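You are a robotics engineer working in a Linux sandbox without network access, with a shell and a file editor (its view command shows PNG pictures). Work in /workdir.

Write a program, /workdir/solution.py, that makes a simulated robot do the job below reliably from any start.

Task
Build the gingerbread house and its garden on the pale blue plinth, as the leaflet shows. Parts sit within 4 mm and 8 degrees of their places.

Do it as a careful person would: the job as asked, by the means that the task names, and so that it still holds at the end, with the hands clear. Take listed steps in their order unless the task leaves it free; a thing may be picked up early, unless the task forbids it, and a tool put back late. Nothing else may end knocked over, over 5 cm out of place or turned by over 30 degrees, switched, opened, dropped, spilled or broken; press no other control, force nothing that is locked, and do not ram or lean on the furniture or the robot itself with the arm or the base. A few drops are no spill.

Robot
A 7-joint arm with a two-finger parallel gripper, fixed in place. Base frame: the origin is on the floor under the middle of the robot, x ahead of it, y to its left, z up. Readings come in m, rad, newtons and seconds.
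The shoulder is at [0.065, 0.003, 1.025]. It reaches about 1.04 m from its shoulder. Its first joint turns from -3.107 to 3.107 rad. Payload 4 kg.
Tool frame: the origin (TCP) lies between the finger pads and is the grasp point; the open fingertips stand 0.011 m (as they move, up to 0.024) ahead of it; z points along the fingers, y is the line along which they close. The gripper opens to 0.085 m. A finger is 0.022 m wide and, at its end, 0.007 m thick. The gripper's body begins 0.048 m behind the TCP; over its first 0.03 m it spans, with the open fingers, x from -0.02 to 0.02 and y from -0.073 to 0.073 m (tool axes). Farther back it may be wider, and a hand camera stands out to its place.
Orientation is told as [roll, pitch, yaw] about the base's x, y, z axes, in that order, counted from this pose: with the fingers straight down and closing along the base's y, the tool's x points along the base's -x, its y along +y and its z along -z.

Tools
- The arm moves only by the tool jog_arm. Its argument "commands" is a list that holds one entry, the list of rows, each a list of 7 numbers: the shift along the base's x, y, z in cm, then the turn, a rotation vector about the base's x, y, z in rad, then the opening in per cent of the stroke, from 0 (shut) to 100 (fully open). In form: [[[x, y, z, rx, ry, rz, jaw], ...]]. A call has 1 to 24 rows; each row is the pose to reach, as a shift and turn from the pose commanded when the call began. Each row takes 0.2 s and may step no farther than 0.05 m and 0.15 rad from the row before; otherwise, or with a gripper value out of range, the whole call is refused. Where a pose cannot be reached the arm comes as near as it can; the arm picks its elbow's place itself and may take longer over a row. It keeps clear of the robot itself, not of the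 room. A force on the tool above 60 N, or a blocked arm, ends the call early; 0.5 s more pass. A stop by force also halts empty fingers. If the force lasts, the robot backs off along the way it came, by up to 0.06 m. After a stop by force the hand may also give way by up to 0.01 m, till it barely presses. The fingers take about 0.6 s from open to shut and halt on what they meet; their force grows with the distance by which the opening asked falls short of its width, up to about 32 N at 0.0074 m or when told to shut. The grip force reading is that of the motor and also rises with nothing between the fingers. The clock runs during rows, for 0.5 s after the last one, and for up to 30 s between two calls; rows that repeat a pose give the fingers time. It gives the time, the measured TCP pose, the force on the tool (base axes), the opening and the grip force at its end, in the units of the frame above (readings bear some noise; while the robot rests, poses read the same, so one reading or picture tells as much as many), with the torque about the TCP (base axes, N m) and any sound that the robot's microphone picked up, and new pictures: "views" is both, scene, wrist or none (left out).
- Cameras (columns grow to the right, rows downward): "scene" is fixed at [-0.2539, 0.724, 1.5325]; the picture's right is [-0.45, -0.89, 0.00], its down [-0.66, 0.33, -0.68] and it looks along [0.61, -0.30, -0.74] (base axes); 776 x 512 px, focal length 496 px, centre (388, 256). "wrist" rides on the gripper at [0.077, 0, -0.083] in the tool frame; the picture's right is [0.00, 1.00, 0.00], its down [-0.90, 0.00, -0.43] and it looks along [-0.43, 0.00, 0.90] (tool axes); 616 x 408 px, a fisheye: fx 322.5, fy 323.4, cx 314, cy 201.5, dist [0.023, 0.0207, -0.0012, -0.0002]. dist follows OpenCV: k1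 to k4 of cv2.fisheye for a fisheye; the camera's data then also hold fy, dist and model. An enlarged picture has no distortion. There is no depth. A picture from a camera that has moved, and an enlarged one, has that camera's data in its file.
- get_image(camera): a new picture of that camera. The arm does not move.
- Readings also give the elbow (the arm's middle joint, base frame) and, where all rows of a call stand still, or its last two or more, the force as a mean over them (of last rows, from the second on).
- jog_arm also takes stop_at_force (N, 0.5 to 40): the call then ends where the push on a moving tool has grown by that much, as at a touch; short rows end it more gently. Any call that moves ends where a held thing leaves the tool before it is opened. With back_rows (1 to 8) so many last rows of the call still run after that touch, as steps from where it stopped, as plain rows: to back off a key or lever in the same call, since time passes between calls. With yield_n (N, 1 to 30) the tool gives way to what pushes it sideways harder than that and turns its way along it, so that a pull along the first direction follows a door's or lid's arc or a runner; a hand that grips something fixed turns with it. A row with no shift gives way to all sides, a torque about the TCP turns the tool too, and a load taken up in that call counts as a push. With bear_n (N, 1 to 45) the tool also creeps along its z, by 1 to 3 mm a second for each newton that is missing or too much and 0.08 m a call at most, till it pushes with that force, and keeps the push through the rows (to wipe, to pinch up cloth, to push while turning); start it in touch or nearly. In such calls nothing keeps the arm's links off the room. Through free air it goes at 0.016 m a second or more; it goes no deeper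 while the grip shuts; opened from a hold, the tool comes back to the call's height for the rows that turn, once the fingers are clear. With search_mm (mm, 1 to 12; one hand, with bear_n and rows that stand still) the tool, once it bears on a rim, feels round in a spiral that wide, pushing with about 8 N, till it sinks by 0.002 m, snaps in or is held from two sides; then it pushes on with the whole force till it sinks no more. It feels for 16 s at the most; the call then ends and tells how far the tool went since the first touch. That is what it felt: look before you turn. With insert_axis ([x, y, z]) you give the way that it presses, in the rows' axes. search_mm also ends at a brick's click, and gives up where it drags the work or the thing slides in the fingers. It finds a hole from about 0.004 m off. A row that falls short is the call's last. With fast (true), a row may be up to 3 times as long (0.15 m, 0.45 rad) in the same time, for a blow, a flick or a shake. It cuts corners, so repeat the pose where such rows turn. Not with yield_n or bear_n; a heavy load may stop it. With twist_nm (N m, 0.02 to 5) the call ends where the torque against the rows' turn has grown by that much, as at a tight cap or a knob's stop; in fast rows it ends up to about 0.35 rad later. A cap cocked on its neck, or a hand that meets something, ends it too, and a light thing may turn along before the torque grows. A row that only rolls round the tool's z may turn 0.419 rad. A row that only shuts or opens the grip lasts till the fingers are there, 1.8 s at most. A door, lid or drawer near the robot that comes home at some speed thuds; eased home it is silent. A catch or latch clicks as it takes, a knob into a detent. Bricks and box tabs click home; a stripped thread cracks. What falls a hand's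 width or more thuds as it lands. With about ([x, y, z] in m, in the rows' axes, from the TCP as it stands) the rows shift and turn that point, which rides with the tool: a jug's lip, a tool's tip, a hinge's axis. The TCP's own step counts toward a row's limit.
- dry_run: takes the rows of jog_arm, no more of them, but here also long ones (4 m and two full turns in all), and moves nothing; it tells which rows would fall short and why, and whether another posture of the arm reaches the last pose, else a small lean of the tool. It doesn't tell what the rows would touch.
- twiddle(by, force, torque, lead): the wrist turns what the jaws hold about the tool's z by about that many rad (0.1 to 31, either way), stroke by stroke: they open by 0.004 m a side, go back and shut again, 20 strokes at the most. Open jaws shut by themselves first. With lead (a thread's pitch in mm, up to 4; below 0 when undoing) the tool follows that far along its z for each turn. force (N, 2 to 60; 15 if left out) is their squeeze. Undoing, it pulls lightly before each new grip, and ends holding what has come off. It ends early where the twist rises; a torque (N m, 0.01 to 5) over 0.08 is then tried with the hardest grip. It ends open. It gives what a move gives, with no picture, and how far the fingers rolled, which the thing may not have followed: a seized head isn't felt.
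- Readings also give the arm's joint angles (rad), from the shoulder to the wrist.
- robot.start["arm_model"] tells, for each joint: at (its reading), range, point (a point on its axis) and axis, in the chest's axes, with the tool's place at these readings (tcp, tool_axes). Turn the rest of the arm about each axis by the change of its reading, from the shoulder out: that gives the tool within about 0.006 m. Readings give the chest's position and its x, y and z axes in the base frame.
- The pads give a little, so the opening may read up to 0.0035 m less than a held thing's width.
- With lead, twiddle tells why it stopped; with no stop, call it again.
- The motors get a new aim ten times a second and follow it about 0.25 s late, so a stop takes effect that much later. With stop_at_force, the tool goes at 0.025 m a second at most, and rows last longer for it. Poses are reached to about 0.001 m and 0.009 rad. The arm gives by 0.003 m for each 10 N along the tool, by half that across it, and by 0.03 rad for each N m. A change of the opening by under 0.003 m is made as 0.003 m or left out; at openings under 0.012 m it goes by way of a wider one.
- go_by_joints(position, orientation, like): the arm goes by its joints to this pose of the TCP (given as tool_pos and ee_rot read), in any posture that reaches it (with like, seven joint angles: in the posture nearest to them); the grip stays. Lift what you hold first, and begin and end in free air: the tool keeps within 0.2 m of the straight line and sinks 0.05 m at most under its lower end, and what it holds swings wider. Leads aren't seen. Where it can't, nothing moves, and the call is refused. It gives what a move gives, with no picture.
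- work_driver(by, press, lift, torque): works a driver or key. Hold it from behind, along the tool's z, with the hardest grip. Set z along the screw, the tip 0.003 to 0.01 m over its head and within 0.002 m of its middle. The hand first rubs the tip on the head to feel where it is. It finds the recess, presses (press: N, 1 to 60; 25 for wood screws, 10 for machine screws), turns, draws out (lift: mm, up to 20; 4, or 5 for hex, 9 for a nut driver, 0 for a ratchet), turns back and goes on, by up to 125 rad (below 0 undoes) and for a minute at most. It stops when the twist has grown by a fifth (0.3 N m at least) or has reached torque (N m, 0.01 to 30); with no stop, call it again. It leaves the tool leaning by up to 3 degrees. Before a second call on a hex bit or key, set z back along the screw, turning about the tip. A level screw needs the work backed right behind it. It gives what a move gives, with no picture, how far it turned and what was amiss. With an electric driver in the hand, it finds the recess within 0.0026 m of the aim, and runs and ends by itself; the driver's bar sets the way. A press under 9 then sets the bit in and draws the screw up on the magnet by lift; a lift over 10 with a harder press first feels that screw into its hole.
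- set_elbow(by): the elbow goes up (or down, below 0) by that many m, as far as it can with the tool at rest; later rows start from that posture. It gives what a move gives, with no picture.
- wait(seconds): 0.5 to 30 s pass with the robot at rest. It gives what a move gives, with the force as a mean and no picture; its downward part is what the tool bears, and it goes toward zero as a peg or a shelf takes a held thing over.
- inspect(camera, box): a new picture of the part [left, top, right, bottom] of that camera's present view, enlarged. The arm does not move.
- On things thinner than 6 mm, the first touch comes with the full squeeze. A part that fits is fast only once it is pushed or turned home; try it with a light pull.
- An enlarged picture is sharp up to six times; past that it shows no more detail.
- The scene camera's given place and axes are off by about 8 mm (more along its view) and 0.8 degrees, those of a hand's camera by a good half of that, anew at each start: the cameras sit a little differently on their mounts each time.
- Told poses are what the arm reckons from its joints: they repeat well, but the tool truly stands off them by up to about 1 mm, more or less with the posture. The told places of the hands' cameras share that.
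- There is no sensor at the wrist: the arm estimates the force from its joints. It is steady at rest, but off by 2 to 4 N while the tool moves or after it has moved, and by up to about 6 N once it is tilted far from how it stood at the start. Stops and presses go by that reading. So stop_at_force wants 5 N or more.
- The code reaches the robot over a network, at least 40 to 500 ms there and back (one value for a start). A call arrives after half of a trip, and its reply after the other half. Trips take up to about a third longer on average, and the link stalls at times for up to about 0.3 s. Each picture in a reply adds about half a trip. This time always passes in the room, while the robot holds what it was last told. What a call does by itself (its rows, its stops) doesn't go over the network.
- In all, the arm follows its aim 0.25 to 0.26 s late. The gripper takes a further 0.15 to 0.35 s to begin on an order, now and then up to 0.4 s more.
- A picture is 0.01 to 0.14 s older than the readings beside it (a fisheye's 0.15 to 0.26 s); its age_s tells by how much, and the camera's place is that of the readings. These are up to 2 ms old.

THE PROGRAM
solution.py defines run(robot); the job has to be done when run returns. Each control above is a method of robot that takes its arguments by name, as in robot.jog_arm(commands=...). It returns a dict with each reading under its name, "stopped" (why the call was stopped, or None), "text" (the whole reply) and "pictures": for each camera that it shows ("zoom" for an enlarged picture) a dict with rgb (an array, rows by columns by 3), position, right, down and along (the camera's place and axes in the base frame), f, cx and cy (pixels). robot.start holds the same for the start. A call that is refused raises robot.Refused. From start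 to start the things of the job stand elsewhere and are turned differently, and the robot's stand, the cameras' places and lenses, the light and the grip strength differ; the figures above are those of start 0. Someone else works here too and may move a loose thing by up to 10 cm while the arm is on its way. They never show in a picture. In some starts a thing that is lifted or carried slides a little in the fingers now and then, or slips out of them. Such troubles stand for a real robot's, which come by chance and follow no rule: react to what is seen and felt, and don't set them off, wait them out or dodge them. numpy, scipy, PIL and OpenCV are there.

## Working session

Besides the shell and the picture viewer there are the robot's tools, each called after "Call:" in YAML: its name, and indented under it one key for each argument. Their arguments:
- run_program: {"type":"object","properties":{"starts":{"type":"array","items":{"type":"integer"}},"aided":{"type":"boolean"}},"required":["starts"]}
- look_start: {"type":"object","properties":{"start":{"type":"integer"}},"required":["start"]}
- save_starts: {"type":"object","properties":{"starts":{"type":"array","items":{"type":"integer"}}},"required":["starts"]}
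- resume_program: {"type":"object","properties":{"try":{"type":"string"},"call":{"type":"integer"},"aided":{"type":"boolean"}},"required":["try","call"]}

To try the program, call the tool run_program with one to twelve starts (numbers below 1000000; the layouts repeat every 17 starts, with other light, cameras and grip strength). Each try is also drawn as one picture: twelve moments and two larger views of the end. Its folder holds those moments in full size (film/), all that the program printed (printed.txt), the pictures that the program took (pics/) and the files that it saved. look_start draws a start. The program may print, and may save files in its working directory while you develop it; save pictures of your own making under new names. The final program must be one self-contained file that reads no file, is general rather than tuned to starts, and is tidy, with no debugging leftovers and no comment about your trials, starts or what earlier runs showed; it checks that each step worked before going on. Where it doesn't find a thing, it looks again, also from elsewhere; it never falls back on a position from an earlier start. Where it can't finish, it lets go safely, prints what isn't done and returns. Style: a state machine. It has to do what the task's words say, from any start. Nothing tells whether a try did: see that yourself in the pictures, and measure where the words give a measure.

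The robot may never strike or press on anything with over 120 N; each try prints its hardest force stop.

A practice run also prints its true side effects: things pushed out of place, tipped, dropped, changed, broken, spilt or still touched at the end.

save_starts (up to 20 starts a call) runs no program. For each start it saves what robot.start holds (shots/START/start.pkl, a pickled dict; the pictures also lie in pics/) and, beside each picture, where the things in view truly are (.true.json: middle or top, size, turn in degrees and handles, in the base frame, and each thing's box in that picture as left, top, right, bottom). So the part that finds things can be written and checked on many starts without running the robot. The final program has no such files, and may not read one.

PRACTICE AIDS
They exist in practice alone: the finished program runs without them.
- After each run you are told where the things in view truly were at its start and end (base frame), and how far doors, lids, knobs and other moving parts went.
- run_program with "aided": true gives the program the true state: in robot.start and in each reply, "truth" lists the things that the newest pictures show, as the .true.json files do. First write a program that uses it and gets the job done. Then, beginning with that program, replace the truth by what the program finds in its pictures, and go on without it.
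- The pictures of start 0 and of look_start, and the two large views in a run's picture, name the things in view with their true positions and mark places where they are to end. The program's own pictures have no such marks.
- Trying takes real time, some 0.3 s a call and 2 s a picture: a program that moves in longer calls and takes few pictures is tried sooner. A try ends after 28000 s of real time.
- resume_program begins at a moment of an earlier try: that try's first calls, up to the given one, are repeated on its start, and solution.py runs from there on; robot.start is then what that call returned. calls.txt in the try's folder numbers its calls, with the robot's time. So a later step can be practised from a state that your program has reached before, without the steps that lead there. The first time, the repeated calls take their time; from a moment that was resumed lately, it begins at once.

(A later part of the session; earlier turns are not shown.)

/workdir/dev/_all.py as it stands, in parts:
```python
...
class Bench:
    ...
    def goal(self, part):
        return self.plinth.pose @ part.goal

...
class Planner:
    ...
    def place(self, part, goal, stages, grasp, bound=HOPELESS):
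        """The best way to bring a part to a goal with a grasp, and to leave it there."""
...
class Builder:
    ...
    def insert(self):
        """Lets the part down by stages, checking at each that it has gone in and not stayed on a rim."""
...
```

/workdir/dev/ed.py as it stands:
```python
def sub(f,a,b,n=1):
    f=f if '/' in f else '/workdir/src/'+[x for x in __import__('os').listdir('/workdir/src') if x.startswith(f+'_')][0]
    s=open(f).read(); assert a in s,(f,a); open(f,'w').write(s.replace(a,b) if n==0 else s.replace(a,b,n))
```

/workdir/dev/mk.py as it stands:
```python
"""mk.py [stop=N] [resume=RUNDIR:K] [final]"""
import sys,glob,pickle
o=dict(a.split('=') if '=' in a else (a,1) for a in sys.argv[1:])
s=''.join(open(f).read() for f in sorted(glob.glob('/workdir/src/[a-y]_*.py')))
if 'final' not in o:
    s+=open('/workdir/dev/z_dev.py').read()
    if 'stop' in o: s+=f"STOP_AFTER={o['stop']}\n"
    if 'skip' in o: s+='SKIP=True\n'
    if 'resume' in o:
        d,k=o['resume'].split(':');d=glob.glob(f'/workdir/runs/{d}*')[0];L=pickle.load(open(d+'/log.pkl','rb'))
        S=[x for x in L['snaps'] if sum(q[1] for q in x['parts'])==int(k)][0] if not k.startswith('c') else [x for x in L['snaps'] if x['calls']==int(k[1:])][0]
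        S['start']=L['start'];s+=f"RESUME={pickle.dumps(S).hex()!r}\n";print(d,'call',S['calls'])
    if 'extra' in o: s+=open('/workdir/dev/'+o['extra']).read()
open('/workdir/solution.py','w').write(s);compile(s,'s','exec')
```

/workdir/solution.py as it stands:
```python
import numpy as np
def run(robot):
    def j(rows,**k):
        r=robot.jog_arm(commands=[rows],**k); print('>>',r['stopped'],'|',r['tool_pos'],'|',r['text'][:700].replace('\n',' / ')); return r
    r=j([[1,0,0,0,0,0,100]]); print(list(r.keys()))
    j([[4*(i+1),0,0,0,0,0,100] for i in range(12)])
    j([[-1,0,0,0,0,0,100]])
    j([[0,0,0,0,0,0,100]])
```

```bash
cd /workdir && cat src/i_builder.py
```

```text
# ---------------------------------------------------------------------------------------------------- the job

PLINTH_TOP = np.array(list(itertools.product(range(-95, 96, 10), range(-130, 131, 10), [0]))) * MM
GENTLY = {"speed": 0.025, "stop_at_force": 12}
NUDGES = [(0, 0), (0, 0), (0, -0.9), (0, 0.9), (1.4, 0), (-1.4, 0)]
FOUND = 0.3
MOST_ATTEMPTS = 8


class Builder:
    """The state machine.  Each state is a method that does one step, checks it, and returns the next state."""

    def __init__(self, robot):
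        self.robot = robot
        self.arm = Arm(robot)
        self.cameras = Cameras(robot, self.arm)
        self.kit = self.bench = self.planner = None
        self.part = self.plan = None
        self.holding, self.held_width = False, None
        self.drift, self.plinth_in_doubt = np.eye(4), False
        self.attempts, self.tries = collections.Counter(), collections.Counter()

    def run(self):
        state = self.find_kit
        while state is not None:
            try:
                state = state()
            except (Stopped, self.robot.Refused) as trouble:
                state = functools.partial(self.recover, trouble)

    def again(self, what, most):
        """Counts one more try at something, and tells whether that is still allowed."""
        self.tries[what] += 1
        return self.tries[what] <= most

    # ------------------------------------------------------------------------------------------------ helpers

    def heading_of(self, point):
        x, y, _ = point - self.arm.shoulder
        return math.atan2(y, x)

    def stand_by(self, heading):
        """Brings the tool high over the table, toward a heading, with the elbow up."""
        side = -math.copysign(1, self.arm.joints[6])
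        for reach, twist in itertools.product((0.44, 0.5), (1.2, 0.6, 2.0, -1.2)):
            goal = frame(self.arm.shoulder + [reach * math.cos(heading), reach * math.sin(heading), 0.03],
                         turn(UP * (heading + side * twist)) @ DOWN)
            with contextlib.suppress(self.robot.Refused):
                return self.arm.swing(goal)
        return self.arm.travel(self.arm.course(self.arm.aim, goal))

    def go(self, goal):
        """Takes the hand up, across and down to a pose, clear of everything."""
        first, *arch = self.planner.crossing(goal, self.part if self.holding else None)
        if first[2, 3] > self.arm.aim[2, 3] + 1 * MM:
            self.arm.move(first)
        self.arm.travel(arch)
        if np.linalg.norm(arch[-1][:3, 3] - goal[:3, 3]) > 0.1 * MM:
            self.arm.move(goal)

    def balance(self, camera, views):
        """Takes the plinth's blue as the reference for a camera's colours."""
        points, bodies = placed(self.kit, PLINTH_TOP), self.bench.part_bodies() if self.bench else ()
        pixels = [view.project(points[view.sees(points, bodies)]) for view in views]
        logs = [view.sample(view.logs, seen[None])[0] for view, seen in zip(views, pixels) if len(seen)]
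        self.cameras.whites[camera] = np.median(np.vstack(logs), 0)
        for view in views:
            view.white = self.cameras.whites[camera]

    def look_around(self, target, distance, count, part=None):
        """Wrist pictures of a point from several sides; enlarged ones if they are of a part."""
        views = []
        for tool in self.planner.viewpoints(target, distance, count, part):
            self.go(tool)
            self.arm.rest()
            views.append(self.cameras.whole("wrist") if part is None else self.close_up("wrist", part.body, 0.02))
        return views

    def close_up(self, camera, body, margin=0.012):
        """An enlarged picture of a body, which may lie in the hand's shadow."""
        corners = box(*zip(body.shape.low - margin, body.shape.high + margin))
        view = self.cameras.close_up(camera, placed(body.pose, corners))
        view.shade = 1.0
        return view

    def close_ups(self, body):
        return [self.close_up(camera, body) for camera in ("wrist", "scene") if self.cameras.whites[camera] is not None]

    def track(self, part, views, pivot, usual, possible):
        return track(part.body, views, self.bench.bodies(part), pivot, spread(*usual), spread(*possible))

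    # ------------------------------------------------------------------------------------------------ getting ready

    def find_kit(self):
        """Finds the plinth roughly, in the scene camera's picture or else in the wrist camera's."""
        heading = self.heading_of(self.arm.pose[:3, 3])
        for camera, change in (("scene", None), ("scene", 0.8), ("wrist", None), ("scene", -0.8), ("wrist", None)):
            if change is not None:
                self.stand_by(heading + change)
            result = find_plinth(self.cameras.whole(camera), self.arm.shoulder, range(0, 360, 5))
            if result.quality > 0.68:
                self.kit = result.pose
                return self.calibrate
        return self.finish

    def calibrate(self):
        """Looks at the plinth from five sides, to learn just where it is and how the wrist camera sits."""
        self.stand_by(self.heading_of(self.arm.pose[:3, 3]))
        side, tools, views, plinths = -math.copysign(1, self.arm.joints[6]), [], [], []
        for heading, tilt in ((90, 0.15), (70, 0.7), (180, 0.3), (-90, 0.15), (-70, 0.7)):
            middle = self.kit[:3, 3]
            tool = self.cameras.tool_for(middle, 0.29, self.heading_of(middle) + side * heading * DEG, tilt)
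            self.arm.travel(self.arm.course(self.arm.aim, tool))
            self.arm.rest()
            view = self.cameras.whole("wrist")
            result = fit(Body(PLINTH, self.kit), [view], spread(6, 6, 6, 1, 1, 1))
            if result.quality < 0.68:
                yaw = round(math.atan2(self.kit[1, 0], self.kit[0, 0]) / DEG)
                result = find_plinth(view, self.arm.shoulder, (yaw - 3, yaw, yaw + 3))
            result = fit(Body(PLINTH, result.pose), [view], spread(2, 2, 2, 0.7, 0.7, 0.7))
            if result.quality > 0.68:
                self.kit = result.pose
                tools.append(view.pose @ inverse(self.cameras.mount))
                views.append(view)
                plinths.append(result.pose)
        residual = math.inf
        if len(views) > 3:
            error, self.kit, residual = calibrate(tools, views, plinths, self.cameras.mount)
        if residual > 1 * MM:
            return self.find_kit if self.again("calibration", 2) else self.finish
        self.cameras.errors["wrist"] = error
        for view in views:
            view.pose = view.pose @ error
        self.balance("wrist", views)
        self.bench = Bench(self.kit)
        self.planner = Planner(self.arm, self.cameras, self.bench)
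        return functools.partial(self.survey, views)

    def register_scene(self):
        """Learns from the plinth how the scene camera sits, if it now has a good view of it."""
        view = self.close_up("scene", self.bench.plinth, 0.025)
        bodies, top = self.bench.part_bodies(), placed(self.kit, PLINTH_TOP)
        yaw = round(math.atan2(self.kit[1, 0], self.kit[0, 0]) / DEG)
        result = find_plinth(view, self.arm.shoulder, (yaw - 3, yaw, yaw + 3))
        result = fit(Body(PLINTH, result.pose), [view], spread(2, 2, 4, 0.7, 0.7, 0.7))
        correction = self.kit @ inverse(result.pose)
        view.pose, told = correction @ view.pose, view.pose
        if result.quality > 0.65 and view.sees(top, bodies).mean() > 0.75:
            self.cameras.errors["scene"] = self.cameras.errors["scene"] @ inverse(told) @ view.pose
            self.balance("scene", [view])

    def survey(self, views=()):
        """Looks over the whole table for the parts that lie loose."""
        views = list(views)
        for side in (1, -1):
            views += self.look_around(self.bench.point(0, side * 330, MAT_Z), 0.38, 2)
            if self.cameras.whites["scene"] is None:
                self.register_scene()
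            if self.cameras.whites["scene"] is not None:
                far_side = self.kit @ at(y=-side * 300)
                views.append(self.cameras.close_up("scene", placed(far_side, box(210, 230, 20) * MM)))
        for part in self.bench.parts:
            if part.pose is None:
                merit, pose = self.bench.locate(part, views)
                part.pose = pose if merit > FOUND else None
        return self.choose

    def follow_plinth(self, views):
        """Measures the plinth again, since it may have been pushed."""
        bench = self.bench
        for _ in range(2):
            merit, pose = track(bench.plinth, views, bench.part_bodies(), bench.plinth.pose,
                                spread(3, 3, 0.01, 0.001, 0.001, 1), spread(15, 15, 0.01, 0.001, 0.001, 5.5))
            if merit > 0.2 and farthest_shift(PLINTH, bench.plinth.pose, pose) > 1.5 * MM:
                bench.move_plinth(pose)

    def check_plinth(self):
        """Looks from three sides whether the plinth is still where it was."""
        self.plinth_in_doubt = False
        self.follow_plinth(self.look_around(self.bench.plinth.middle, 0.3, 3))
        return self.choose

    # ------------------------------------------------------------------------------------------------ one part

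    def choose(self):
        """Takes up the first part that is not in its place yet."""
        if self.plinth_in_doubt:
            return self.check_plinth
        self.part = next((part for part in self.bench.parts if not part.done), None)
        if self.part is None:
            return self.review
        self.tries.clear()
        self.attempts[self.part.name] += 1
        if self.attempts[self.part.name] > MOST_ATTEMPTS:
            return self.finish
        if self.part.pose is None:
            return self.search
        return self.reach if self.part.home is not None and self.attempts[self.part.name] == 1 else self.examine

    def search(self, around=None):
        """Looks for the part near a point, and then all over the table."""
        part, bench, finding = self.part, self.bench, NOTHING
        part.pose = None
        if around is not None:
            around = bench.ground(around)
            views = self.look_around(around, 0.3, 3)
            finding = best_of([bench.locate(part, views, around), bench.seated(part, views)])
        if finding.merit < FOUND:
            distance = 0.3 + 0.03 * (self.attempts[part.name] % 3)
            views = [view for y in (-430, -220, 0, 220, 430)
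                     for view in self.look_around(bench.point(0, y, 0), distance, 2)]
            finding = best_of([finding, bench.locate(part, views), bench.seated(part, views)])
        if finding.merit < part.seen:
            return self.choose
        part.pose = finding.pose
        return self.examine

    def examine(self):
        """Measures the part from close by, from two sides."""
        part, bench, place = self.part, self.bench, self.part.body.middle
        views = self.look_around(place, 0.2, 2, part)
        finding = self.track(part, views, frame(place), (2, 2, 2, 3.5, 3.5, 4), (4, 4, 2, 4, 4, 8))
        if finding.merit < 0.6:
            finding = best_of([finding, bench.at_rest(part, views, bench.ground(place)), bench.seated(part, views)])
        if finding.merit < part.seen or finding.merit < FOUND and not self.tries["search"] and part.home is None:
            return functools.partial(self.search, place) if self.again("search", 3) else self.choose
        part.pose = bench.settled(part.shape, finding.pose)
        if np.linalg.norm(part.body.middle - place) > 15 * MM and self.again("examine", 3):
            return self.examine
        part.done = bench.sits_right(part)
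        return self.choose if part.done else self.reach

    def sight_part(self):
        """Measures the part under the hand again, and tells the finding."""
        self.arm.rest()
        views, pivot = [self.close_up("wrist", self.part.body)], frame(self.part.body.middle)
        return self.track(self.part, views, pivot, (1.2, 1.2, 0.4, 1, 1, 2), (4, 4, 0.4, 1, 1, 5))

    def reach(self):
        """Plans the part's move, and brings the open fingers down on both sides of it."""
        part = self.part
        self.plan = None if self.bench.covered(part) else self.planner.plan(part)
        if self.plan is None:
            return self.choose
        part.pose, self.arm.opening = self.plan.pick.pose, self.plan.pick.opening
        self.go(raised(part.pose @ self.plan.grasp.pose, 45))
        merit, pose = self.sight_part()
        moved = farthest_shift(part.shape, part.pose, pose)
        if merit > part.seen:
            part.pose = pose
        if merit < part.seen or moved > 6 * MM:
            return self.examine if self.again("reach", 3) else self.choose
        tool = part.pose @ self.plan.grasp.pose
        self.arm.move(raised(tool, 32), tool, **GENTLY)
        return self.grip

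    def grip(self):
        """Closes the fingers on the part, no harder than it needs."""
        part, arm, grip = self.part, self.arm, self.plan.grasp.grip
        merit, pose = self.sight_part()
        if merit > part.seen:
            if np.linalg.norm(pose[:3, 3] - part.pose[:3, 3]) > 5 * MM:
                return self.let_go
            part.pose = pose
        for count, shortfall in enumerate(grip.shortfalls):
            if count:
                arm.grip(grip.width + 6)
            arm.grip(grip.width - shortfall)
            if arm.squeeze > grip.firm * (1 - 0.12 * count) and -1.5 < arm.width - grip.width < 2.5:
                part.held, self.holding, self.held_width = inverse(arm.pose) @ part.pose, True, arm.width
                if part.home is not None and self.attempts[part.name] == 1 and not self.tries:
                    part.home[:2, 3] = (inverse(self.kit) @ part.pose)[:2, 3]
                return self.lift
        return self.let_go

    def lift(self):
        """Lifts the part out of its slot or off the table."""
        start = self.arm.aim
        if self.arm.feel(raised(start, 32), GENTLY["speed"], GENTLY["stop_at_force"]):
            return self.carry
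        if not self.sight_held():
            return self.lost
        self.arm.feel(start, 0.02, 6)
        return self.let_go

    def carry(self):
        """Carries the part to where its way into its place begins."""
        self.go(self.plan.place.route[0] @ inverse(self.part.held))
        return self.approach

    def sight_held(self):
        """Measures the part in the hand, and the hand over the plinth; tells whether the part is still held."""
        part, arm = self.part, self.arm
        arm.rest()
        self.drift = np.eye(4)
        if self.plan.final:
            plinth = self.bench.plinth
            pose, quality = fit(plinth, [self.cameras.whole("wrist")], spread(0.7, 0.7, 0.7, 0.1, 0.1, 0.2),
                                self.bench.part_bodies())
            self.drift = plinth.pose @ inverse(pose) if quality > 0.4 else self.drift
            self.plinth_in_doubt |= quality < 0.3 or farthest_shift(PLINTH, plinth.pose, pose) > 3 * MM
        tool = self.drift @ arm.pose
        part.pose = tool @ part.held
        views = self.close_ups(part.body)
        views[0].pose = self.drift @ views[0].pose
        for view in views:
            view.blockers[0].pose = tool
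        pads = tool @ at(z=fingertip(self.plan.grasp.grip.width) - 8)
        merit, pose = self.track(part, views, pads, (1.5, 0.4, 1.5, 0.7, 2.5, 1.2), (4, 0.4, 4, 0.7, 6, 1.5))
        change = motion_of(inverse(part.pose) @ pose)
        slid = np.linalg.norm(change[:3]) > 2.5 * MM or np.linalg.norm(change[3:]) > 3 * DEG
        if merit > 0.8 * part.seen:
            part.held, part.pose = part.held @ motion(change if slid else 0.7 * change), pose
        return arm.squeeze > 0.9 or merit > part.seen and (arm.squeeze > 0.4 or not slid)

    def tool_at(self, pose):
        """The pose to tell the arm for the held part to be at a pose."""
        return inverse(self.drift) @ pose @ inverse(self.part.held)

    def approach(self):
        """Brings the part right over its place."""
        if not self.sight_held():
            return self.lost
        for pose in self.plan.place.route:
            self.arm.move(self.tool_at(pose), speed=0.06, stop_at_force=12)
        return self.align

    def align(self):
        """Measures the part over its place until it stands true."""
        if not self.sight_held():
            return self.lost
        if self.arm.width > self.held_width + 1.2:
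            raise Stopped(f"the {self.part.name} is caught and pries the fingers open")
        entry = self.tool_at(self.plan.place.route[-1])
        miss = motion_of(inverse(entry @ self.part.held) @ self.arm.pose @ self.part.held)
        if (np.linalg.norm(miss[:2]) > 1.2 * MM or np.linalg.norm(miss[3:]) > 2 * DEG) and self.again("align", 8):
            self.arm.move(entry, **GENTLY)
            return self.align
        return self.insert

    def headroom(self, pose):
        """How many mm short of a pose the held part must stay for the fingers to keep off everything."""
        fingers, bodies = hand(round(self.arm.width), False), self.bench.bodies(self.part)
        return next((rise for rise in range(6) if gaps([Body(fingers, raised(pose, rise) @ inverse(self.part.held))],
                                                       bodies, MM).min() > 0), 6)

    def insert(self):
        """Lets the part down by stages, checking at each that it has gone in and not stayed on a rim."""
        place, (x, y) = self.plan.place, NUDGES[self.tries["insert"]]
        goal = place.goal @ at(x, y)
        self.arm.move(self.tool_at(raised(goal, place.stages[0] - 1.5)), **GENTLY)
        for height in place.stages[1:]:
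            target = raised(goal, height + self.headroom(raised(goal, height)))
            tool = shifted(self.arm.aim, (self.tool_at(target) - self.arm.aim)[2, 3] * UP)
            self.arm.feel(tool, 0.012, 8)
            if not self.sight_held():
                return self.lost
            held_back = height != place.stages[-1] and (self.arm.pose - tool)[2, 3] > 3 * MM
            if held_back or (inverse(target) @ self.part.pose)[2, 3] > 3 * MM:
                return self.withdraw
        return self.release

    def withdraw(self):
        """Lifts a part that did not go in, for another try."""
        retry = self.again("insert", len(NUDGES) - 1)
        if not retry and not self.plan.final:
            return self.release
        rise = (self.tool_at(self.plan.place.route[-1]) - self.arm.aim)[2, 3]
        self.arm.move(shifted(self.arm.aim, max(0.0, rise + 1 * MM) * UP), speed=0.03)
        return self.align if retry else self.set_aside

    def release(self):
        """Opens the fingers and draws them off the part."""
        place = self.plan.place
        self.part.pose, self.holding = place.goal, False
        self.arm.grip(place.opening)
        self.arm.move(shifted(self.arm.aim, place.retreat), speed=0.05, stop_at_force=12)
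        return self.check if self.plan.final else self.choose

    def confirm(self, part, views):
        """Measures a part that should be in its place, and notes whether it is."""
        merit, pose = self.track(part, views, part.pose, (1.2, 1.2, 1.2, 2, 2, 2), (3, 3, 3, 3, 3, 3))
        part.pose = pose if merit > part.seen else part.pose
        part.done = merit > 2 * part.seen and self.bench.sits_right(part)

    def check(self):
        """Looks whether the part has stayed in its place."""
        self.arm.rest()
        self.confirm(self.part, self.close_ups(self.part.body))
        if not self.part.done:
            self.beware(self.plan.place.goal)
        return self.choose

    # ------------------------------------------------------------------------------------------------ trouble

    def beware(self, pose):
        """Bears in mind that the present grasp did not work with the part at a pose."""
        self.part.mishaps.append(pose @ self.plan.grasp.pose)

    def back_out(self):
        """Takes a held part that is over or in its place back along its way in."""
        entry, *way_out = map(self.tool_at, self.plan.place.route[::-1])
        x, y, rise = (entry - self.arm.aim)[:3, 3]
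        if math.hypot(x, y) < 8 * MM and rise > -8 * MM:
            self.arm.move(shifted(self.arm.aim, max(0.0, rise) * UP), *way_out, **GENTLY)

    def let_go(self):
        """Opens the fingers where they are, and lifts them clear."""
        self.holding = False
        self.beware(self.plan.pick.pose)
        self.arm.grip(self.plan.pick.opening)
        self.arm.move(raised(self.arm.aim, 50), speed=0.05)
        return self.choose

    def lost(self):
        """The part has left the fingers."""
        print(f"the {self.part.name} has left the fingers")
        self.holding, self.part.pose, place = False, None, self.arm.pose[:3, 3]
        self.arm.grip(self.plan.place.opening)
        self.arm.move(raised(self.arm.aim, 45), speed=0.05, stop_at_force=12)
        return functools.partial(self.search, place)

    def set_aside(self):
        """Takes a part that will not go into its place to the rack or to a free spot, for a new grasp."""
        self.beware(self.plan.place.goal)
        self.back_out()
        place = self.planner.refuge(self.part, self.plan.grasp)
        if place is None:
            return self.finish
        self.plan = self.plan._replace(place=place, final=False)
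        self.tries.clear()
        return self.carry

    def recover(self, trouble):
        """After a move that ended early: backs off, and goes on from what the hand then holds."""
        print(f"stopped: {trouble}")
        if not self.again("recovery", 6):
            return self.finish
        if self.holding and not self.sight_held():
            return self.lost
        if not self.holding and self.plan is not None:
            self.arm.opening = max(self.arm.opening, self.plan.place.opening)
        self.arm.back_off()
        if self.bench is None:
            return self.find_kit
        if self.part is None and not any(part.done for part in self.bench.parts):
            return self.survey
        if self.holding:
            self.back_out()
            return self.set_aside if self.tries["recovery"] > 2 and self.plan.final else self.carry
        if self.plan is not None and self.part is not None:
            self.beware(self.plan.pick.pose)
        return self.choose

    # ------------------------------------------------------------------------------------------------ the end

    def review(self):
        """Looks over the house from several sides, and takes up again whatever is no longer in its place."""
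        self.attempts["review"] += 1
        if self.attempts["review"] > 2:
            return self.finish
        views = [view for y in (-60, 60) for view in self.look_around(self.bench.point(0, y, 25), 0.26, 3)]
        self.follow_plinth(views)
        for part in self.bench.parts:
            if not self.bench.covered(part) or part.home is None:
                self.confirm(part, views)
        return self.finish if all(part.done for part in self.bench.parts) else self.choose

    def finish(self):
        """Leaves the hand empty and clear of the house, and tells what is not done."""
        with contextlib.suppress(Stopped, self.robot.Refused):
            if self.holding:
                bottom = placed(self.arm.pose @ self.part.held, self.part.shape.corners)[:, 2].min()
                drop = bottom - self.bench.ground(self.arm.pose[:3, 3])[2]
                self.arm.feel(shifted(self.arm.aim, -drop * UP), 0.02, 5)
                self.holding = False
                self.arm.grip(self.plan.place.opening)
                self.arm.move(raised(self.arm.aim, 50), speed=0.05)
        with contextlib.suppress(Stopped, self.robot.Refused):
            for tool in self.planner.viewpoints(self.bench.point(-60, -250, 0), 0.36, 1) if self.planner else ():
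                self.go(tool)
        missing = [part.name for part in (self.bench.parts if self.bench else parts_in_order()) if not part.done]
        print(f"not done: {', '.join(missing)}" if missing else "the house and its garden are built")


def run(robot):
    Builder(robot).run()
```

```bash
cd /workdir && cat src/e_arm.py src/h_plan.py; cat dev/z_dev.py; cat dev/sm.sh dev/lo.sh dev/ed.py
```

```text
# ---------------------------------------------------------------------------------------------------- the arm

DOWN = np.diag([-1.0, 1.0, -1.0])
UPPER_ARM, FOREARM, WRIST, LONGEST = 0.4208, 0.3144, 0.3095, 0.729
STROKE = 85.0
ARM_LINKS = [Shape([(lathed([(60, -60), (60, length / MM + 60)], 8), "white")]) for length in (UPPER_ARM, FOREARM)]


class Stopped(Exception):
    """A move ended before its goal."""


class Arm:
    """Moves the tool; keeps the readings, the commanded pose (`aim`) and where the last move began (`origin`)."""

    def __init__(self, robot):
        self.robot = robot
        model = robot.start["arm_model"]
        self.ranges = np.array(model["range"])
        self.shoulder = np.array(robot.start["chest position"]) + [*model["point"][0][:2], model["point"][1][2]]
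        self._read(robot.start)
        self.aim = self.origin = self.pose
        self.opening, self.arrivals = STROKE, 0

    def _read(self, reply):
        self.pose = frame(reply["tool_pos"], Rotation.from_euler("xyz", reply["ee_rot"]).as_matrix() @ DOWN)
        self.joints, self.elbow = np.array(reply["joint angles"]), np.array(reply["elbow"])
        self.force = np.array(reply["contact_force"])
        self.width, self.squeeze = reply["gripper_width"] / MM, reply["grip_force"]
        if reply["stopped"]:
            self.aim, self.arrivals = self.pose, 0
            raise Stopped(reply["stopped"])

    def joints_for(self, pose):
        """Joint angles that reach a pose with the elbow at its highest."""
        reach = pose[:3, 3] - WRIST * pose[:3, 2] - self.shoulder
        bend = math.acos(np.clip((reach @ reach - UPPER_ARM ** 2 - FOREARM ** 2) / (2 * UPPER_ARM * FOREARM), -1, 1))
        heading = math.atan2(reach[1], reach[0])
        lift = (math.atan2(math.hypot(*reach[:2]), reach[2])
                - math.atan2(FOREARM * math.sin(bend), UPPER_ARM + FOREARM * math.cos(bend)))
        rest = (turn(UP * heading) @ turn(Y_AXIS * (lift + bend))).T @ pose[:3, :3]
        roll, flex = -math.atan2(rest[1, 2], rest[0, 2]), math.acos(np.clip(rest[2, 2], -1, 1))
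        spin = math.pi - math.atan2(rest[2, 1], -rest[2, 0])
        if abs(roll) > 1.9:
            roll, flex, spin = wrapped(roll + math.pi), -flex, spin + math.pi
        return np.array([heading, lift, 0, bend, roll, flex, wrapped(spin)])

    def slack(self, pose):
        """How far, in rad, the joints stay from their limits and the elbow from being straight, at a pose.

        The last joint is left out: a small swing of the elbow makes up for what it lacks of a whole turn.
        """
        joints = self.joints_for(pose)
        return min((joints - self.ranges[:, 0])[:6].min(), (self.ranges[:, 1] - joints)[:6].min(), joints[3] - 0.2)

    def within_reach(self, pose):
        """A pose, drawn in toward the shoulder if the arm would have to be straight for it."""
        reach = pose[:3, 3] - WRIST * pose[:3, 2] - self.shoulder
        spare = math.sqrt(LONGEST ** 2 - reach[2] ** 2) - math.hypot(*reach[:2])
        return shifted(pose, unit(reach * [1, 1, 0]) * min(0.0, spare))

    def course(self, start, goal):
        """Poses on the straight line to a goal, turning the way round that the joints allow."""
        first, last = self.joints_for(start), self.joints_for(goal)
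        first, last = (np.array([j[0], j[1] + j[3], j[5] * math.sin(j[4]), j[5] * math.cos(j[4]), j[4] + j[6]])
                       for j in (first, last))
        twist = self.joints[4] + self.joints[6]
        first[4] = twist + wrapped(first[4] - twist)
        count = 1 + int(max(np.linalg.norm(goal[:3, 3] - start[:3, 3]) / 0.02, np.abs(last - first).max() / 0.15))
        poses = []
        for share in np.linspace(0, 1, count + 1)[1:]:
            heading, dip, *flex, twist = first + share * (last - first)
            rotation = turn(UP * heading) @ turn(Y_AXIS * dip) @ turn([*flex, 0]) @ turn(UP * (math.pi - twist))
            poses.append(self.within_reach(frame(start[:3, 3] + share * (goal[:3, 3] - start[:3, 3]), rotation)))
        return poses

    def links(self):
        """The upper arm and the forearm where they now are."""
        ends = [self.shoulder, self.elbow, placed(self.pose, -WRIST * UP)]
        return [Body(link, frame(start, turn(turn_between(UP, end - start))))
                for link, start, end in zip(ARM_LINKS, ends, ends[1:])]

    def _jog(self, poses, **options):
        rows = [[*(pose[:3, 3] - self.aim[:3, 3]) * 100, *turn_of(pose[:3, :3] @ self.aim[:3, :3].T),
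                 100 * self.opening / STROKE] for pose in poses]
        reply = self.robot.jog_arm(commands=[np.array(rows).tolist()], **options)
        self._read(reply)
        self.aim = self.pose if "out of reach" in reply["text"] else poses[-1]

    def follow(self, poses, speed=0.18, **options):
        """Goes through the poses, starting and stopping softly; tells whether the tool got to the last one.

        The robot doesn't tell its commanded pose, so after each plain move `aim` is drawn toward the measured pose.
        """
        poses = [self.aim, *poses]
        rows_to = np.cumsum([0] + [max(np.linalg.norm(b[:3, 3] - a[:3, 3]) / (0.2 * speed),
                                       np.linalg.norm(turn_of(b[:3, :3] @ a[:3, :3].T)) / 0.11, 1e-6)
                                   for a, b in zip(poses, poses[1:])])
        positions = interp1d(rows_to, [pose[:3, 3] for pose in poses], axis=0)
        rotations = Slerp(rows_to, Rotation.from_matrix([pose[:3, :3] for pose in poses]))
        stops = np.linspace(0, rows_to[-1], math.ceil(rows_to[-1] / 20) + 1)
        for begin, end in zip(stops, stops[1:]):
            steps = np.r_[0.35, 0.7, np.ones(max(0, math.ceil(end - begin - 2.1))), 0.7, 0.35]
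            marks = np.minimum(begin + np.cumsum(steps) / steps.sum() * (end - begin), rows_to[-1])
            rows = [frame(positions(mark), rotations(mark).as_matrix()) for mark in marks]
            self._jog(rows, **options)
            miss = motion_of(inverse(rows[-1]) @ self.pose)
            short = np.linalg.norm(miss[:3]) > 3 * MM or np.linalg.norm(miss[3:]) > 0.025
            if not options:
                self.arrivals = 0 if short else self.arrivals + 1
                self.aim = between(self.aim, self.pose, max(0.08, 1 / (self.arrivals + 1)))
            if short:
                return False
        return True

    def move(self, *poses, speed=0.12, **options):
        """Goes through the poses in straight lines."""
        self.origin = self.aim
        if not self.follow(poses, speed, **options) and not self.follow(poses[-1:], speed / 2, **options):
            raise Stopped("the arm fell short of its goal")

    def feel(self, pose, speed, force):
        """Goes toward a pose until it meets a force; tells whether the way was free."""
        self.origin = self.aim
        try:
            return self.follow([pose], speed, stop_at_force=force)
        except Stopped:
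            return False

    def back_off(self):
        """Goes a short way back toward where the last move began."""
        way = np.linalg.norm((self.origin - self.aim)[:3, 3])
        self.move(between(self.aim, self.origin, 25 * MM / max(way, 25 * MM)), speed=0.04)

    def travel(self, poses):
        """Goes a long way through free air with the elbow up; an arm that has wound itself up unwinds high above."""
        self.origin = shifted(self.aim, 0.2 * UP)
        for _ in range(3):
            arrived = self.follow(poses)
            if abs(self.joints[2]) > 0.25 or not arrived:
                self._read(self.robot.set_elbow(by=0.4))
            if arrived and abs(self.joints[2]) < 1.2:
                return
            misses = [np.linalg.norm(motion_of(inverse(pose) @ self.pose) * [5, 5, 5, 1, 1, 1]) for pose in poses]
            poses = poses[np.argmin(misses):]
        self.follow([self.aloft(self.aim)])
        self.swing(self.aloft(poses[-1]))
        self.move(poses[-1])

    def aloft(self, pose):
        """A pose, lifted to the height of the shoulder."""
        return self.within_reach(shifted(pose, max(0.0, self.shoulder[2] - pose[2, 3]) * UP))

    def swing(self, goal):
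        """Goes by the joints, into the posture with the elbow at its highest."""
        angles = Rotation.from_matrix(goal[:3, :3] @ DOWN).as_euler("xyz")
        self._read(self.robot.go_by_joints(position=goal[:3, 3].tolist(), orientation=angles.tolist(),
                                           like=self.joints_for(goal).tolist()))
        self.aim = goal

    def grip(self, opening):
        """Drives the fingers to an opening in mm."""
        self.opening = opening
        try:
            self._jog([self.aim] * 3)
        except Stopped:
            self._jog([self.aim] * 3)

    def rest(self):
        """Lets the arm settle, so that the next picture shows it where the readings say."""
        self._jog([self.aim])


class Cameras:
    """Takes pictures and corrects them for how each camera truly sits and renders colours."""

    def __init__(self, robot, arm):
        self.robot, self.arm = robot, arm
        self.lenses = {name: View(picture) for name, picture in robot.start["pictures"].items()}
        self.mount = inverse(arm.pose) @ self.lenses["wrist"].pose
        self.errors = {name: np.eye(4) for name in self.lenses}
        self.whites = dict.fromkeys(self.lenses)

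    def _view(self, camera, picture):
        view, opening = View(picture), round(self.arm.width)
        view.pose, view.white = view.pose @ self.errors[camera], self.whites[camera]
        view.blockers = [Body(hand(opening, camera == "scene"), self.arm.pose)]
        view.blockers += self.arm.links() if camera == "scene" else []
        return view

    def whole(self, camera):
        return self._view(camera, self.robot.get_image(camera=camera)["pictures"][camera])

    def close_up(self, camera, points, least=90):
        """An enlarged picture that holds the points, or the whole picture if they lie outside it."""
        lens = self.lenses[camera]
        if camera == "wrist":
            lens.pose = self.arm.pose @ self.mount
        pixels = lens.project(placed(lens.pose @ inverse(lens.pose @ self.errors[camera]), points))
        low, high = np.maximum(pixels.min(0), 0), np.minimum(pixels.max(0), lens.size)
        if (high - low).min() <= 0:
            return self.whole(camera)
        half = np.minimum(max((high - low).max() * 0.55, least / 2), lens.size / 2)
        middle = np.clip((low + high) / 2, half, lens.size - half)
        corners = [int(value) for value in (*middle - half, *middle + half)]
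        return self._view(camera, self.robot.inspect(camera=camera, box=corners)["pictures"]["zoom"])

    def tool_for(self, target, distance, heading, tilt, above=0.12):
        """The tool's pose from which the wrist camera sees a target `above` rad over the middle of its picture.

        It looks from a distance, toward a heading and tilted from straight down by an angle.
        """
        level = turn(UP * heading)
        sight = level @ [math.sin(tilt), 0, -math.cos(tilt)]
        rotation = level @ turn(-Y_AXIS * (tilt + above)) @ np.array([[0, 1, 0], [1, 0, 0], [0, 0, -1.0]])
        return frame(target - distance * sight, rotation) @ inverse(self.mount)


# ---------------------------------------------------------------------------------------------------- planning

CLEAR, ROOMY, TIGHT = 15 * MM, 8 * MM, 0.6 * MM
EASY, DETOUR, HOPELESS = 13.0, 3.0, 45.0
Pick = collections.namedtuple("Pick", "cost pose opening")
Place = collections.namedtuple("Place", "cost goal route stages retreat opening")
Plan = collections.namedtuple("Plan", "cost grasp pick place final")
Viewpoint = collections.namedtuple("Viewpoint", "cost sight tool")


def crowding(movers, bodies):
    """A cost that grows as the movers come near the bodies, and is prohibitive where they touch."""
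    distances = gaps(movers, bodies, ROOMY)
    return 3 * ((1 - distances / ROOMY) ** 2).sum() + HOPELESS * (distances.min() < TIGHT)


def cheapest(options, bound=HOPELESS):
    """The cheapest outcome under a bound; each option is a least cost and a function that works out the rest."""
    best = None
    for least, work_out in sorted(options, key=lambda option: option[0]):
        if least >= bound:
            break
        outcome = work_out(least)
        if outcome is not None and outcome.cost < bound:
            best, bound = outcome, outcome.cost
    return best


def wariness(part, tool):
    """A cost for a pose of the tool that is like one at which something went wrong with the part."""
    return sum(2.5 * max(0.0, 1 - np.abs((tool - other) * [1, 1, 1, 40]).max() / 0.7) for other in part.mishaps)


def raised(pose, mm):
    return shifted(pose, mm * MM * UP)


class Planner:
    """Chooses grasps, ways and viewpoints that the arm reaches and that keep the hand off everything else."""

    def __init__(self, arm, cameras, bench):
        self.arm, self.cameras, self.bench = arm, cameras, bench

    def strain(self, tool):
        """A cost that grows as the joints come near their limits, at a pose and over it."""
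        if tool[2, 2] > -0.4 or abs(tool[2, 1]) > 0.65:
            return HOPELESS
        slack = min(self.arm.slack(tool), self.arm.slack(raised(tool, 80)))
        wound = abs(self.arm.joints_for(tool)[6]) > 2.9
        return HOPELESS if slack < 0.08 else 6 * max(0.0, 0.45 - slack) + 0.7 * wound

    def pick(self, part, pose, grasp, bound=HOPELESS):
        """The best way to come down with a grasp on a part at a pose."""
        bodies = self.bench.bodies(part) + [self.bench.leaflet(placed(pose, part.shape.corners))]

        def work_out(twin, opening, least):
            hands = [Body(hand(opening), raised(twin @ grasp.pose, rise)) for rise in (0, 15, 35, 60)]
            return Pick(least + crowding(hands, bodies), twin, opening)

        options = []
        for twin in (pose @ twin for twin in part.kind.twins):
            tool = twin @ grasp.pose
            cost = self.strain(tool) + 30 * tool[2, 1] ** 2 + wariness(part, tool)
            options += [(cost + extra, functools.partial(work_out, twin, round(grasp.grip.width + play)))
                        for play, extra in ((13, 0), (7, 0.5))]
        return cheapest(options, bound)

    def routes(self, entry):
        """Ways for a part to get over its goal: straight, from the front, or askew between the gables.

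        Askew, it swings shut like a door from inside the house, so that neither end can catch on a gable's edge.
        """
        front = shifted(entry, -45 * MM * self.bench.kit[:3, 0])
        inward = unit((placed(self.bench.plinth.pose, HOUSE_MIDDLE) - entry[:3, 3]) * [1, 1, 0])
        askew = [shifted(entry, 19 * MM * inward) @ at(yaw=twist) for twist in (25, -25)]
        return [(0.0, [raised(entry, 25), entry]), (0.8, [raised(front, 20), front, entry]),
                *[(0.3, [raised(pose, 60), pose, entry]) for pose in askew]]
< truncated lines 298-328 >
...    return cheapest([(self.strain(tool) + 30 * twin[2, 1] ** 2 + wariness(part, tool),
                          functools.partial(work_out, goal @ twin))
                         for twin, tool in zip(part.kind.twins, tools)], bound)

    def visible(self, part, pose, tool):
        """The share of a part at a pose that the rest of the kit leaves open to the wrist camera."""
        points = placed(pose, part.shape.cloud[::len(part.shape.cloud) // 40 + 1])
        eye = (tool @ self.cameras.mount)[:3, 3]
        return 1 - np.any([body.hides(points, eye) for body in self.bench.part_bodies(part)], 0).mean()

    def transfer(self, part, goal, stages, final):
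        """The best plan for taking a part to a goal with one grasp, or None."""
        def work_out(grasp, least):
            pick = self.pick(part, part.pose, grasp, HOPELESS - least)
            place = pick and self.place(part, goal, stages, grasp, HOPELESS - least - pick.cost)
            return place and Plan(least + pick.cost + place.cost, grasp, pick, place, final)

        return cheapest([(grasp.cost, functools.partial(work_out, grasp)) for grasp in part.kind.grasps])

    def stations(self, part):
        """Where a part can be set down for a while, and by which stages: vacant slots, or a free spot of the mat."""
        bench, shape = self.bench, part.shape
        foot = shape.corners[shape.corners[:, 2] < -10 * MM]
        slots = [(bench.kit @ other.home, part.kind.stages) for other in bench.parts if other.home is not None and (
            other is part or other.done and len(foot) and other.shape.distance(foot).max() < 0.1 * MM)]
        if slots and part.pose[2, 2] > 0.9:
            return slots
        obstacles, edge = [bench.plinth, *bench.fixtures[3:], *bench.part_bodies(part)], round(shape.radius / MM)

        def worth(spot):
            column = spot + np.outer(np.arange(3, 40, 6) * MM, UP)
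            room = min(body.distance(column, shape.radius + 0.05) for body in obstacles) - shape.radius
            return min(room, 3 * room - 0.03) - 0.25 * abs(np.linalg.norm((spot - self.arm.shoulder)[:2]) - 0.55)

        spot = max((bench.point(x, y, MAT_Z) for x in range(edge - 165, 125 - edge, 15)
                    for y in range(edge - 415, 415 - edge, 15)), key=worth)
        return slots + [(lying(shape, frame(rotation=bench.kit[:3, :3]) @ spin @ rest, spot), (12, 0))
                        for rest in part.kind.rests for spin in spins(8)]

    def plan(self, part):
        """The first leg of the best way for a part to its place, with up to two stops for a new grasp, or None."""
        goal, stages = self.bench.goal(part), part.kind.stages
        direct = self.transfer(part, goal, stages, True)
        if direct is not None and direct.cost < EASY:
            return direct

        def costs(way, *where):
            outcomes = [way(part, *where, grasp) for grasp in part.kind.grasps]
            return np.array([math.inf if outcome is None else outcome.cost + grasp.cost / 2
                             for outcome, grasp in zip(outcomes, part.kind.grasps)])

        stations = self.stations(part)
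        table = np.array([costs(self.pick, pose) for pose, _ in stations])
        onward = (table + costs(self.place, goal, stages)).min(1)
        onward = np.minimum(onward, ((table[:, None] + table).min(2) + DETOUR + onward).min(1))
        totals = (table + costs(self.pick, part.pose)).min(1) + DETOUR + onward
        for index in np.argsort(totals):
            if totals[index] < (math.inf if direct is None else direct.cost):
                leg = self.transfer(part, *stations[index], False)
                if leg is not None:
                    return leg
        return direct

    def refuge(self, part, grasp):
        """The best way to set a held part down out of the way, or None."""
        places = [self.place(part, pose, stages, grasp) for pose, stages in self.stations(part)]
        return min(filter(None, places), key=lambda place: place.cost, default=None)

    def viewpoints(self, target, distance, count, part=None):
        """Tool poses from which the wrist camera sees a point from well different directions."""
        bodies, options = self.bench.bodies(), []
        for heading, tilt in itertools.product(np.arange(0, 360, 20) * DEG, (0.1, 0.35, 0.6, 0.8)):
            tool = self.cameras.tool_for(target, distance, heading, tilt)
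            if self.arm.slack(tool) > 0.15 and abs(self.arm.joints_for(tool)[6]) < 2.9:
                options.append((abs(tilt - 0.4), unit(target - (tool @ self.cameras.mount)[:3, 3]), tool))

        def work_out(sight, tool, least):
            room = gaps([Body(hand(round(self.arm.opening)), tool)], [*bodies, self.bench.leaflet([target])], 0.02)
            unseen = 0 if part is None else 1 - self.visible(part, part.pose, tool)
            return Viewpoint(least + 4 * unseen + HOPELESS * (room.min() < 0.02), sight, tool)

        chosen, joints = [], self.arm.joints
        for _ in range(count):
            best = cheapest([(cost + 0.15 * np.abs(self.arm.joints_for(tool) - joints).max()
                              + sum(4 * max(0.0, 0.65 - np.linalg.norm(sight - other.sight)) for other in chosen),
                              functools.partial(work_out, sight, tool)) for cost, sight, tool in options])
            if best is not None:
                chosen.append(best)
                joints = self.arm.joints_for(best.tool)
        return [viewpoint.tool for viewpoint in chosen]

    def crossing(self, goal, carried):
        """The lowest arch on which the hand, with what it carries, gets from over where it is to over a goal."""
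        bodies, shapes = self.bench.bodies(carried), [(hand(round(self.arm.opening)), np.eye(4))]
        if carried is not None:
            shapes.append((carried.shape, carried.held))
        tools, rises = [self.arm.aim, *self.arm.course(self.arm.aim, goal)], []
        for tool in tools:
            for rise in np.arange(0, 0.25, 0.008):
                lifted = self.arm.within_reach(shifted(tool, rise * UP))
                if gaps([Body(shape, lifted @ offset) for shape, offset in shapes], bodies, CLEAR).min() >= CLEAR:
                    break
            rises.append(rise)
        arch = np.array(rises)
        for first, last in itertools.combinations(range(len(arch)), 2):
            chord = np.linspace(rises[first], rises[last], last - first + 1)
            arch[first:last + 1] = np.maximum(arch[first:last + 1], chord)
        return [self.arm.within_reach(shifted(tool, rise * UP)) for tool, rise in zip(tools, arch)]


# ==== DEV
import pickle, time, sys, traceback
LOG = {'fits': [], 'views': [], 'snaps': [], 'truth': []}
_txt = open('log.txt', 'w')
np.set_printoptions(suppress=True, linewidth=200)
NAMES = {id(v): k for k, v in list(globals().items()) if isinstance(v, Shape)}
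NAMES.update({id(v): f'FIXTURES[{k}]' for k, v in enumerate(FIXTURES)})
CUR = {'state': '', 'calls': 0, 'time': 0, 'pics': 0, 'b': None}
def say(*a): print(*a, file=_txt, flush=True)
class Spy:
    def __init__(self, robot): self._r = robot; self.start = robot.start; self.Refused = robot.Refused
    def __getattr__(self, name):
        def call(**k):
            CUR['calls'] += 1
            try: r = getattr(self._r, name)(**k)
            except self._r.Refused as e:
                say('   REFUSED', name, str(e)[:200]); raise
            CUR['time'] = r.get('time_s', CUR['time']); CUR['pics'] += len(r.get('pictures') or {})
            if r.get('stopped'): say('   STOPPED', name, r['stopped'][:70], r.get('tool_pos'), r.get('contact_force'), r.get('gripper_width'), r.get('grip_force'))
            if r.get('sound') or 'sound' in r.get('text', '').lower(): say('   SOUND', r.get('sound'), r['text'][-200:].replace('\n', ' '))
            if r.get('truth'): LOG['truth'].append((CUR['calls'], r['truth']))
            return r
        return call
_view0 = Cameras._view
def _view1(self, camera, picture):
    v = _view0(self, camera, picture); v.index = len(LOG['views'])
    LOG['views'].append(dict(n=CUR['pics'], call=CUR['calls'], camera=camera, pose=v.pose, focal=v.focal, centre=v.centre, fisheye=v.fisheye, white=v.white,
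        tool=self.arm.pose, width=self.arm.width, elbow=self.arm.elbow, shoulder=self.arm.shoulder, state=CUR['state'], sum=int(v.rgb.sum())))
    return v
Cameras._view = _view1
def _note(who, body, views, others, pivot, prior, pose, text, **more):
    b = CUR['b']; d = motion_of(inverse(body.pose) @ pose)
    LOG['fits'].append(dict(who=who, state=CUR['state'], part=b.part and b.part.name, shape=NAMES[id(body.shape)], pose=body.pose, prior=prior, pivot=pivot,
        views=[(v.index, v.pose, v.white, v.blockers[0].pose) for v in views], others=[(NAMES[id(o.shape)], o.pose) for o in others], **more))
    say(f"   fit{len(LOG['fits'])-1} {who} {NAMES[id(body.shape)]} {text} d{(d[:3]/MM).round(1)}{(d[3:]/DEG).round(1)}")
_fit0 = fit
def fit(body, views, prior, others=(), pivot=None):
    r = _fit0(body, views, prior, others, pivot)
    who = sys._getframe(1).f_code.co_name
    if who in ('calibrate', 'register_scene', 'sight_held'): _note(who, body, views, others, pivot, prior, r.pose, f'q{r.quality:.2f}', result=tuple(r))
    return r
_track0 = track
def track(body, views, others, pivot, usual, possible):
    r = _track0(body, views, others, pivot, usual, possible)
    _note(sys._getframe(2).f_code.co_name, body, views, others, pivot, usual, r.pose, f'm{r.merit:.2f}', result=(r.pose, r.merit, 0, usual), possible=possible, shade=views[0].shade if views else 0)
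    return r
def _tell(name):
    f = getattr(Bench, name)
    def g(self, part, *a, **k):
        r = f(self, part, *a, **k)
        if sys._getframe(1).f_code.co_name != '<genexpr>':
            K = None if r.pose is None else inverse(self.kit) @ r.pose
            say(f'   {name} {part.name} m{r.merit:.2f}', '' if K is None else f'{(placed(K, part.shape.middle)/MM).round()} up{K[2,:3].round(1)} x{K[:3,0].round(1)}')
        return r
    setattr(Bench, name, g)
for _n in ('locate', 'seated', 'at_rest'): _tell(_n)
_grip0 = Arm.grip
def _grip1(self, o):
    _grip0(self, o)
    if CUR['state'] == 'grip' and self.squeeze > .25: say(f'   ask {o:.1f} -> {self.width:.1f}/{self.squeeze:.1f}')
Arm.grip = _grip1
_follow0 = Arm.follow
def _follow1(self, poses, *a, **k):
    ok = _follow0(self, poses, *a, **k)
    if not ok: say('   SHORT', (motion_of(inverse(poses[-1]) @ self.pose)).round(3), self.joints.round(2), self.joints_for(self.pose).round(2))
    return ok
Arm.follow = _follow1
def _snap(b):
    return dict(calls=CUR['calls'], kit=b.kit, errors=dict(b.cameras.errors), whites=dict(b.cameras.whites), parts=[(p.pose, p.done) for p in b.bench.parts],
                opening=b.arm.opening, aim=b.arm.aim, arrivals=b.arm.arrivals)
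def _wrap(name):
    f = getattr(Builder, name)
    @functools.wraps(f)
    def g(self, *a, **k):
        CUR['state'] = name; p = self.part
        if name == 'choose':
            LOG['snaps'].append(_snap(self)); pickle.dump(LOG, open('log.pkl', 'wb'))
            q = next((q for q in self.bench.parts if not q.done), None)
            if SKIP and q and self.attempts[q.name] >= 2: q.done = True; print('SKIPPED', q.name); say('SKIPPED', q.name)
            if sum(q.done for q in self.bench.parts) >= STOP_AFTER: return self.finish
        s = ''
        if p is not None and p.pose is not None and self.plan is not None and name in ('align', 'insert', 'withdraw', 'release', 'check', 'choose'):
            d = motion_of(inverse(self.plan.place.goal) @ p.pose); s = f'off{(d[:3]/MM).round(1)}{(d[3:]/DEG).round(1)} done={p.done}'
        if name == 'grip' and self.plan:
            P = self.plan; K = inverse(self.kit) @ P.pick.pose @ P.grasp.pose; T = inverse(self.kit) @ P.place.goal @ P.grasp.pose
            s = f'plan {P.cost:.1f} g{P.grasp.cost:.1f} pk{P.pick.cost:.1f} z{K[:3,2].round(1)} x{K[:3,0].round(1)} -> z{T[:3,2].round(1)} x{T[:3,0].round(1)} r{len(P.place.route)} {P.final}'
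        say(f"[{CUR['calls']} t{CUR['time']:.0f} c{time.process_time():.0f}] {name} {p.name if p and name in ('reach','examine','search','choose') else ''} w{self.arm.width:.1f} g{self.arm.squeeze:.1f} F{self.arm.force.round(0)} {s}")
        return f(self, *a, **k)
    setattr(Builder, name, g)
STOP_AFTER = 99
SKIP = False
RESUME = None
def run(robot):
    for n in STATES:
        if hasattr(Builder, n): _wrap(n)
    if RESUME:
        S = pickle.loads(bytes.fromhex(RESUME)); now = robot.start; spy = Spy(robot); spy.start = S['start']; CUR['calls'] = S['calls']
        b = CUR['b'] = Builder(spy); b.arm._read({**now, 'stopped': None})
        b.kit = S['kit']; b.cameras.errors, b.cameras.whites = S['errors'], S['whites']; b.arm.opening, b.arm.aim, b.arm.arrivals = S['opening'], S['aim'], S['arrivals']
        b.bench = Bench(b.kit); b.planner = Planner(b.arm, b.cameras, b.bench)
        for p, (pose, done) in zip(b.bench.parts, S['parts']): p.pose, p.done = pose, done
        b.find_kit = b.choose
    else:
        b = CUR['b'] = Builder(Spy(robot))
    LOG['start'] = {k: v for k, v in b.robot.start.items() if k not in ('pictures', 'truth', 'text')}
    LOG['start']['pictures'] = {k: {**v, 'rgb': np.zeros(np.shape(v['rgb']), np.uint8)[:, :, :0]} for k, v in b.robot.start['pictures'].items()}
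    try: b.run()
    except Exception: traceback.print_exc(); say(traceback.format_exc())
    finally:
        if b.bench: LOG['snaps'].append(_snap(b))
        pickle.dump(LOG, open('log.pkl', 'wb'))
STATES = 'find_kit calibrate survey choose search examine reach grip lift carry approach align insert withdraw release check let_go lost recover review finish set_aside check_plinth'.split()
#!/bin/bash
# sm.sh RUNPREFIX : the unusual events of each run
for d in /workdir/runs/$1*; do echo "== $(basename $d) $(tail -1 $d/calls.txt)"; awk '
/^\[/{st=$4; if($4=="reach"||$4=="examine"){p=$5" "$6" "$7; sub(/ w[0-9].*/,"",p)}}
/^\[/&&$4~/^(search|withdraw|let_go|lost|recover|set_aside|check_plinth)$/{printf "%s %s(%s); ",$1,$4,p}
/^\[/&&$4=="grip"&&/False$/{printf "%s detour(%s); ",$1,p}
/^\[/&&$4=="examine"&&prev=="choose"&&last~/done=False/&&prev2=="check"{printf "%s recheck(%s); ",$1,p}
/SOUND|REFUSED|SHORT|Traceback/{printf "%s(%s,%s); ",$1,st,p}
/^\[/{prev2=prev;prev=$4;last=$0}
END{print ""}' $d/log.txt | cut -c1-${2:-900}; done
#!/bin/bash
# lo.sh RUN FROM_CALL TO_CALL : compact log
awk -v a=${2:-0} -v b=${3:-99999} '/^\[/{c=substr($1,2)+0} c>=a&&c<=b' /workdir/runs/$1*/log.txt | grep -v "sight_held PLINTH" | sed -e 's/ sd\[.*//' -e 's/  */ /g' -e 's/\[ /[/g' -e 's/ c[0-9]*\]/]/' | awk '/^ merit/{printf " m%s",$2;next}{printf "\n%s",$0}END{print ""}' | cut -c1-${4:-170}
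def sub(f,a,b,n=1):
    f=f if '/' in f else '/workdir/src/'+[x for x in __import__('os').listdir('/workdir/src') if x.startswith(f+'_')][0]
    s=open(f).read(); assert a in s,(f,a); open(f,'w').write(s.replace(a,b) if n==0 else s.replace(a,b,n))
```

```bash
cd /workdir && python - <<'E'
import sys; sys.path.insert(0,'dev')
from ed import sub
sub('f','''        """Whether a part is well within what the task allows of its place."""''','''        """Whether a part is within what the task allows of its place, with some margin."""''')
sub('f','''return miss < 3 * MM and all(abs(goal[:3, axis] @ part.pose[:3, axis]) > math.cos(6 * DEG) for axis in axes)''','''return miss < 3.4 * MM and all(abs(goal[:3, axis] @ part.pose[:3, axis]) > math.cos(7 * DEG) for axis in axes)''')
E
python dev/mk.py && awk 'length>120' src/*.py | wc -l; df -h /workdir | tail -1; du -sh runs
```

```text
0
/dev/vda        252G  6.4G   75G   8% /
5.0G	runs
```

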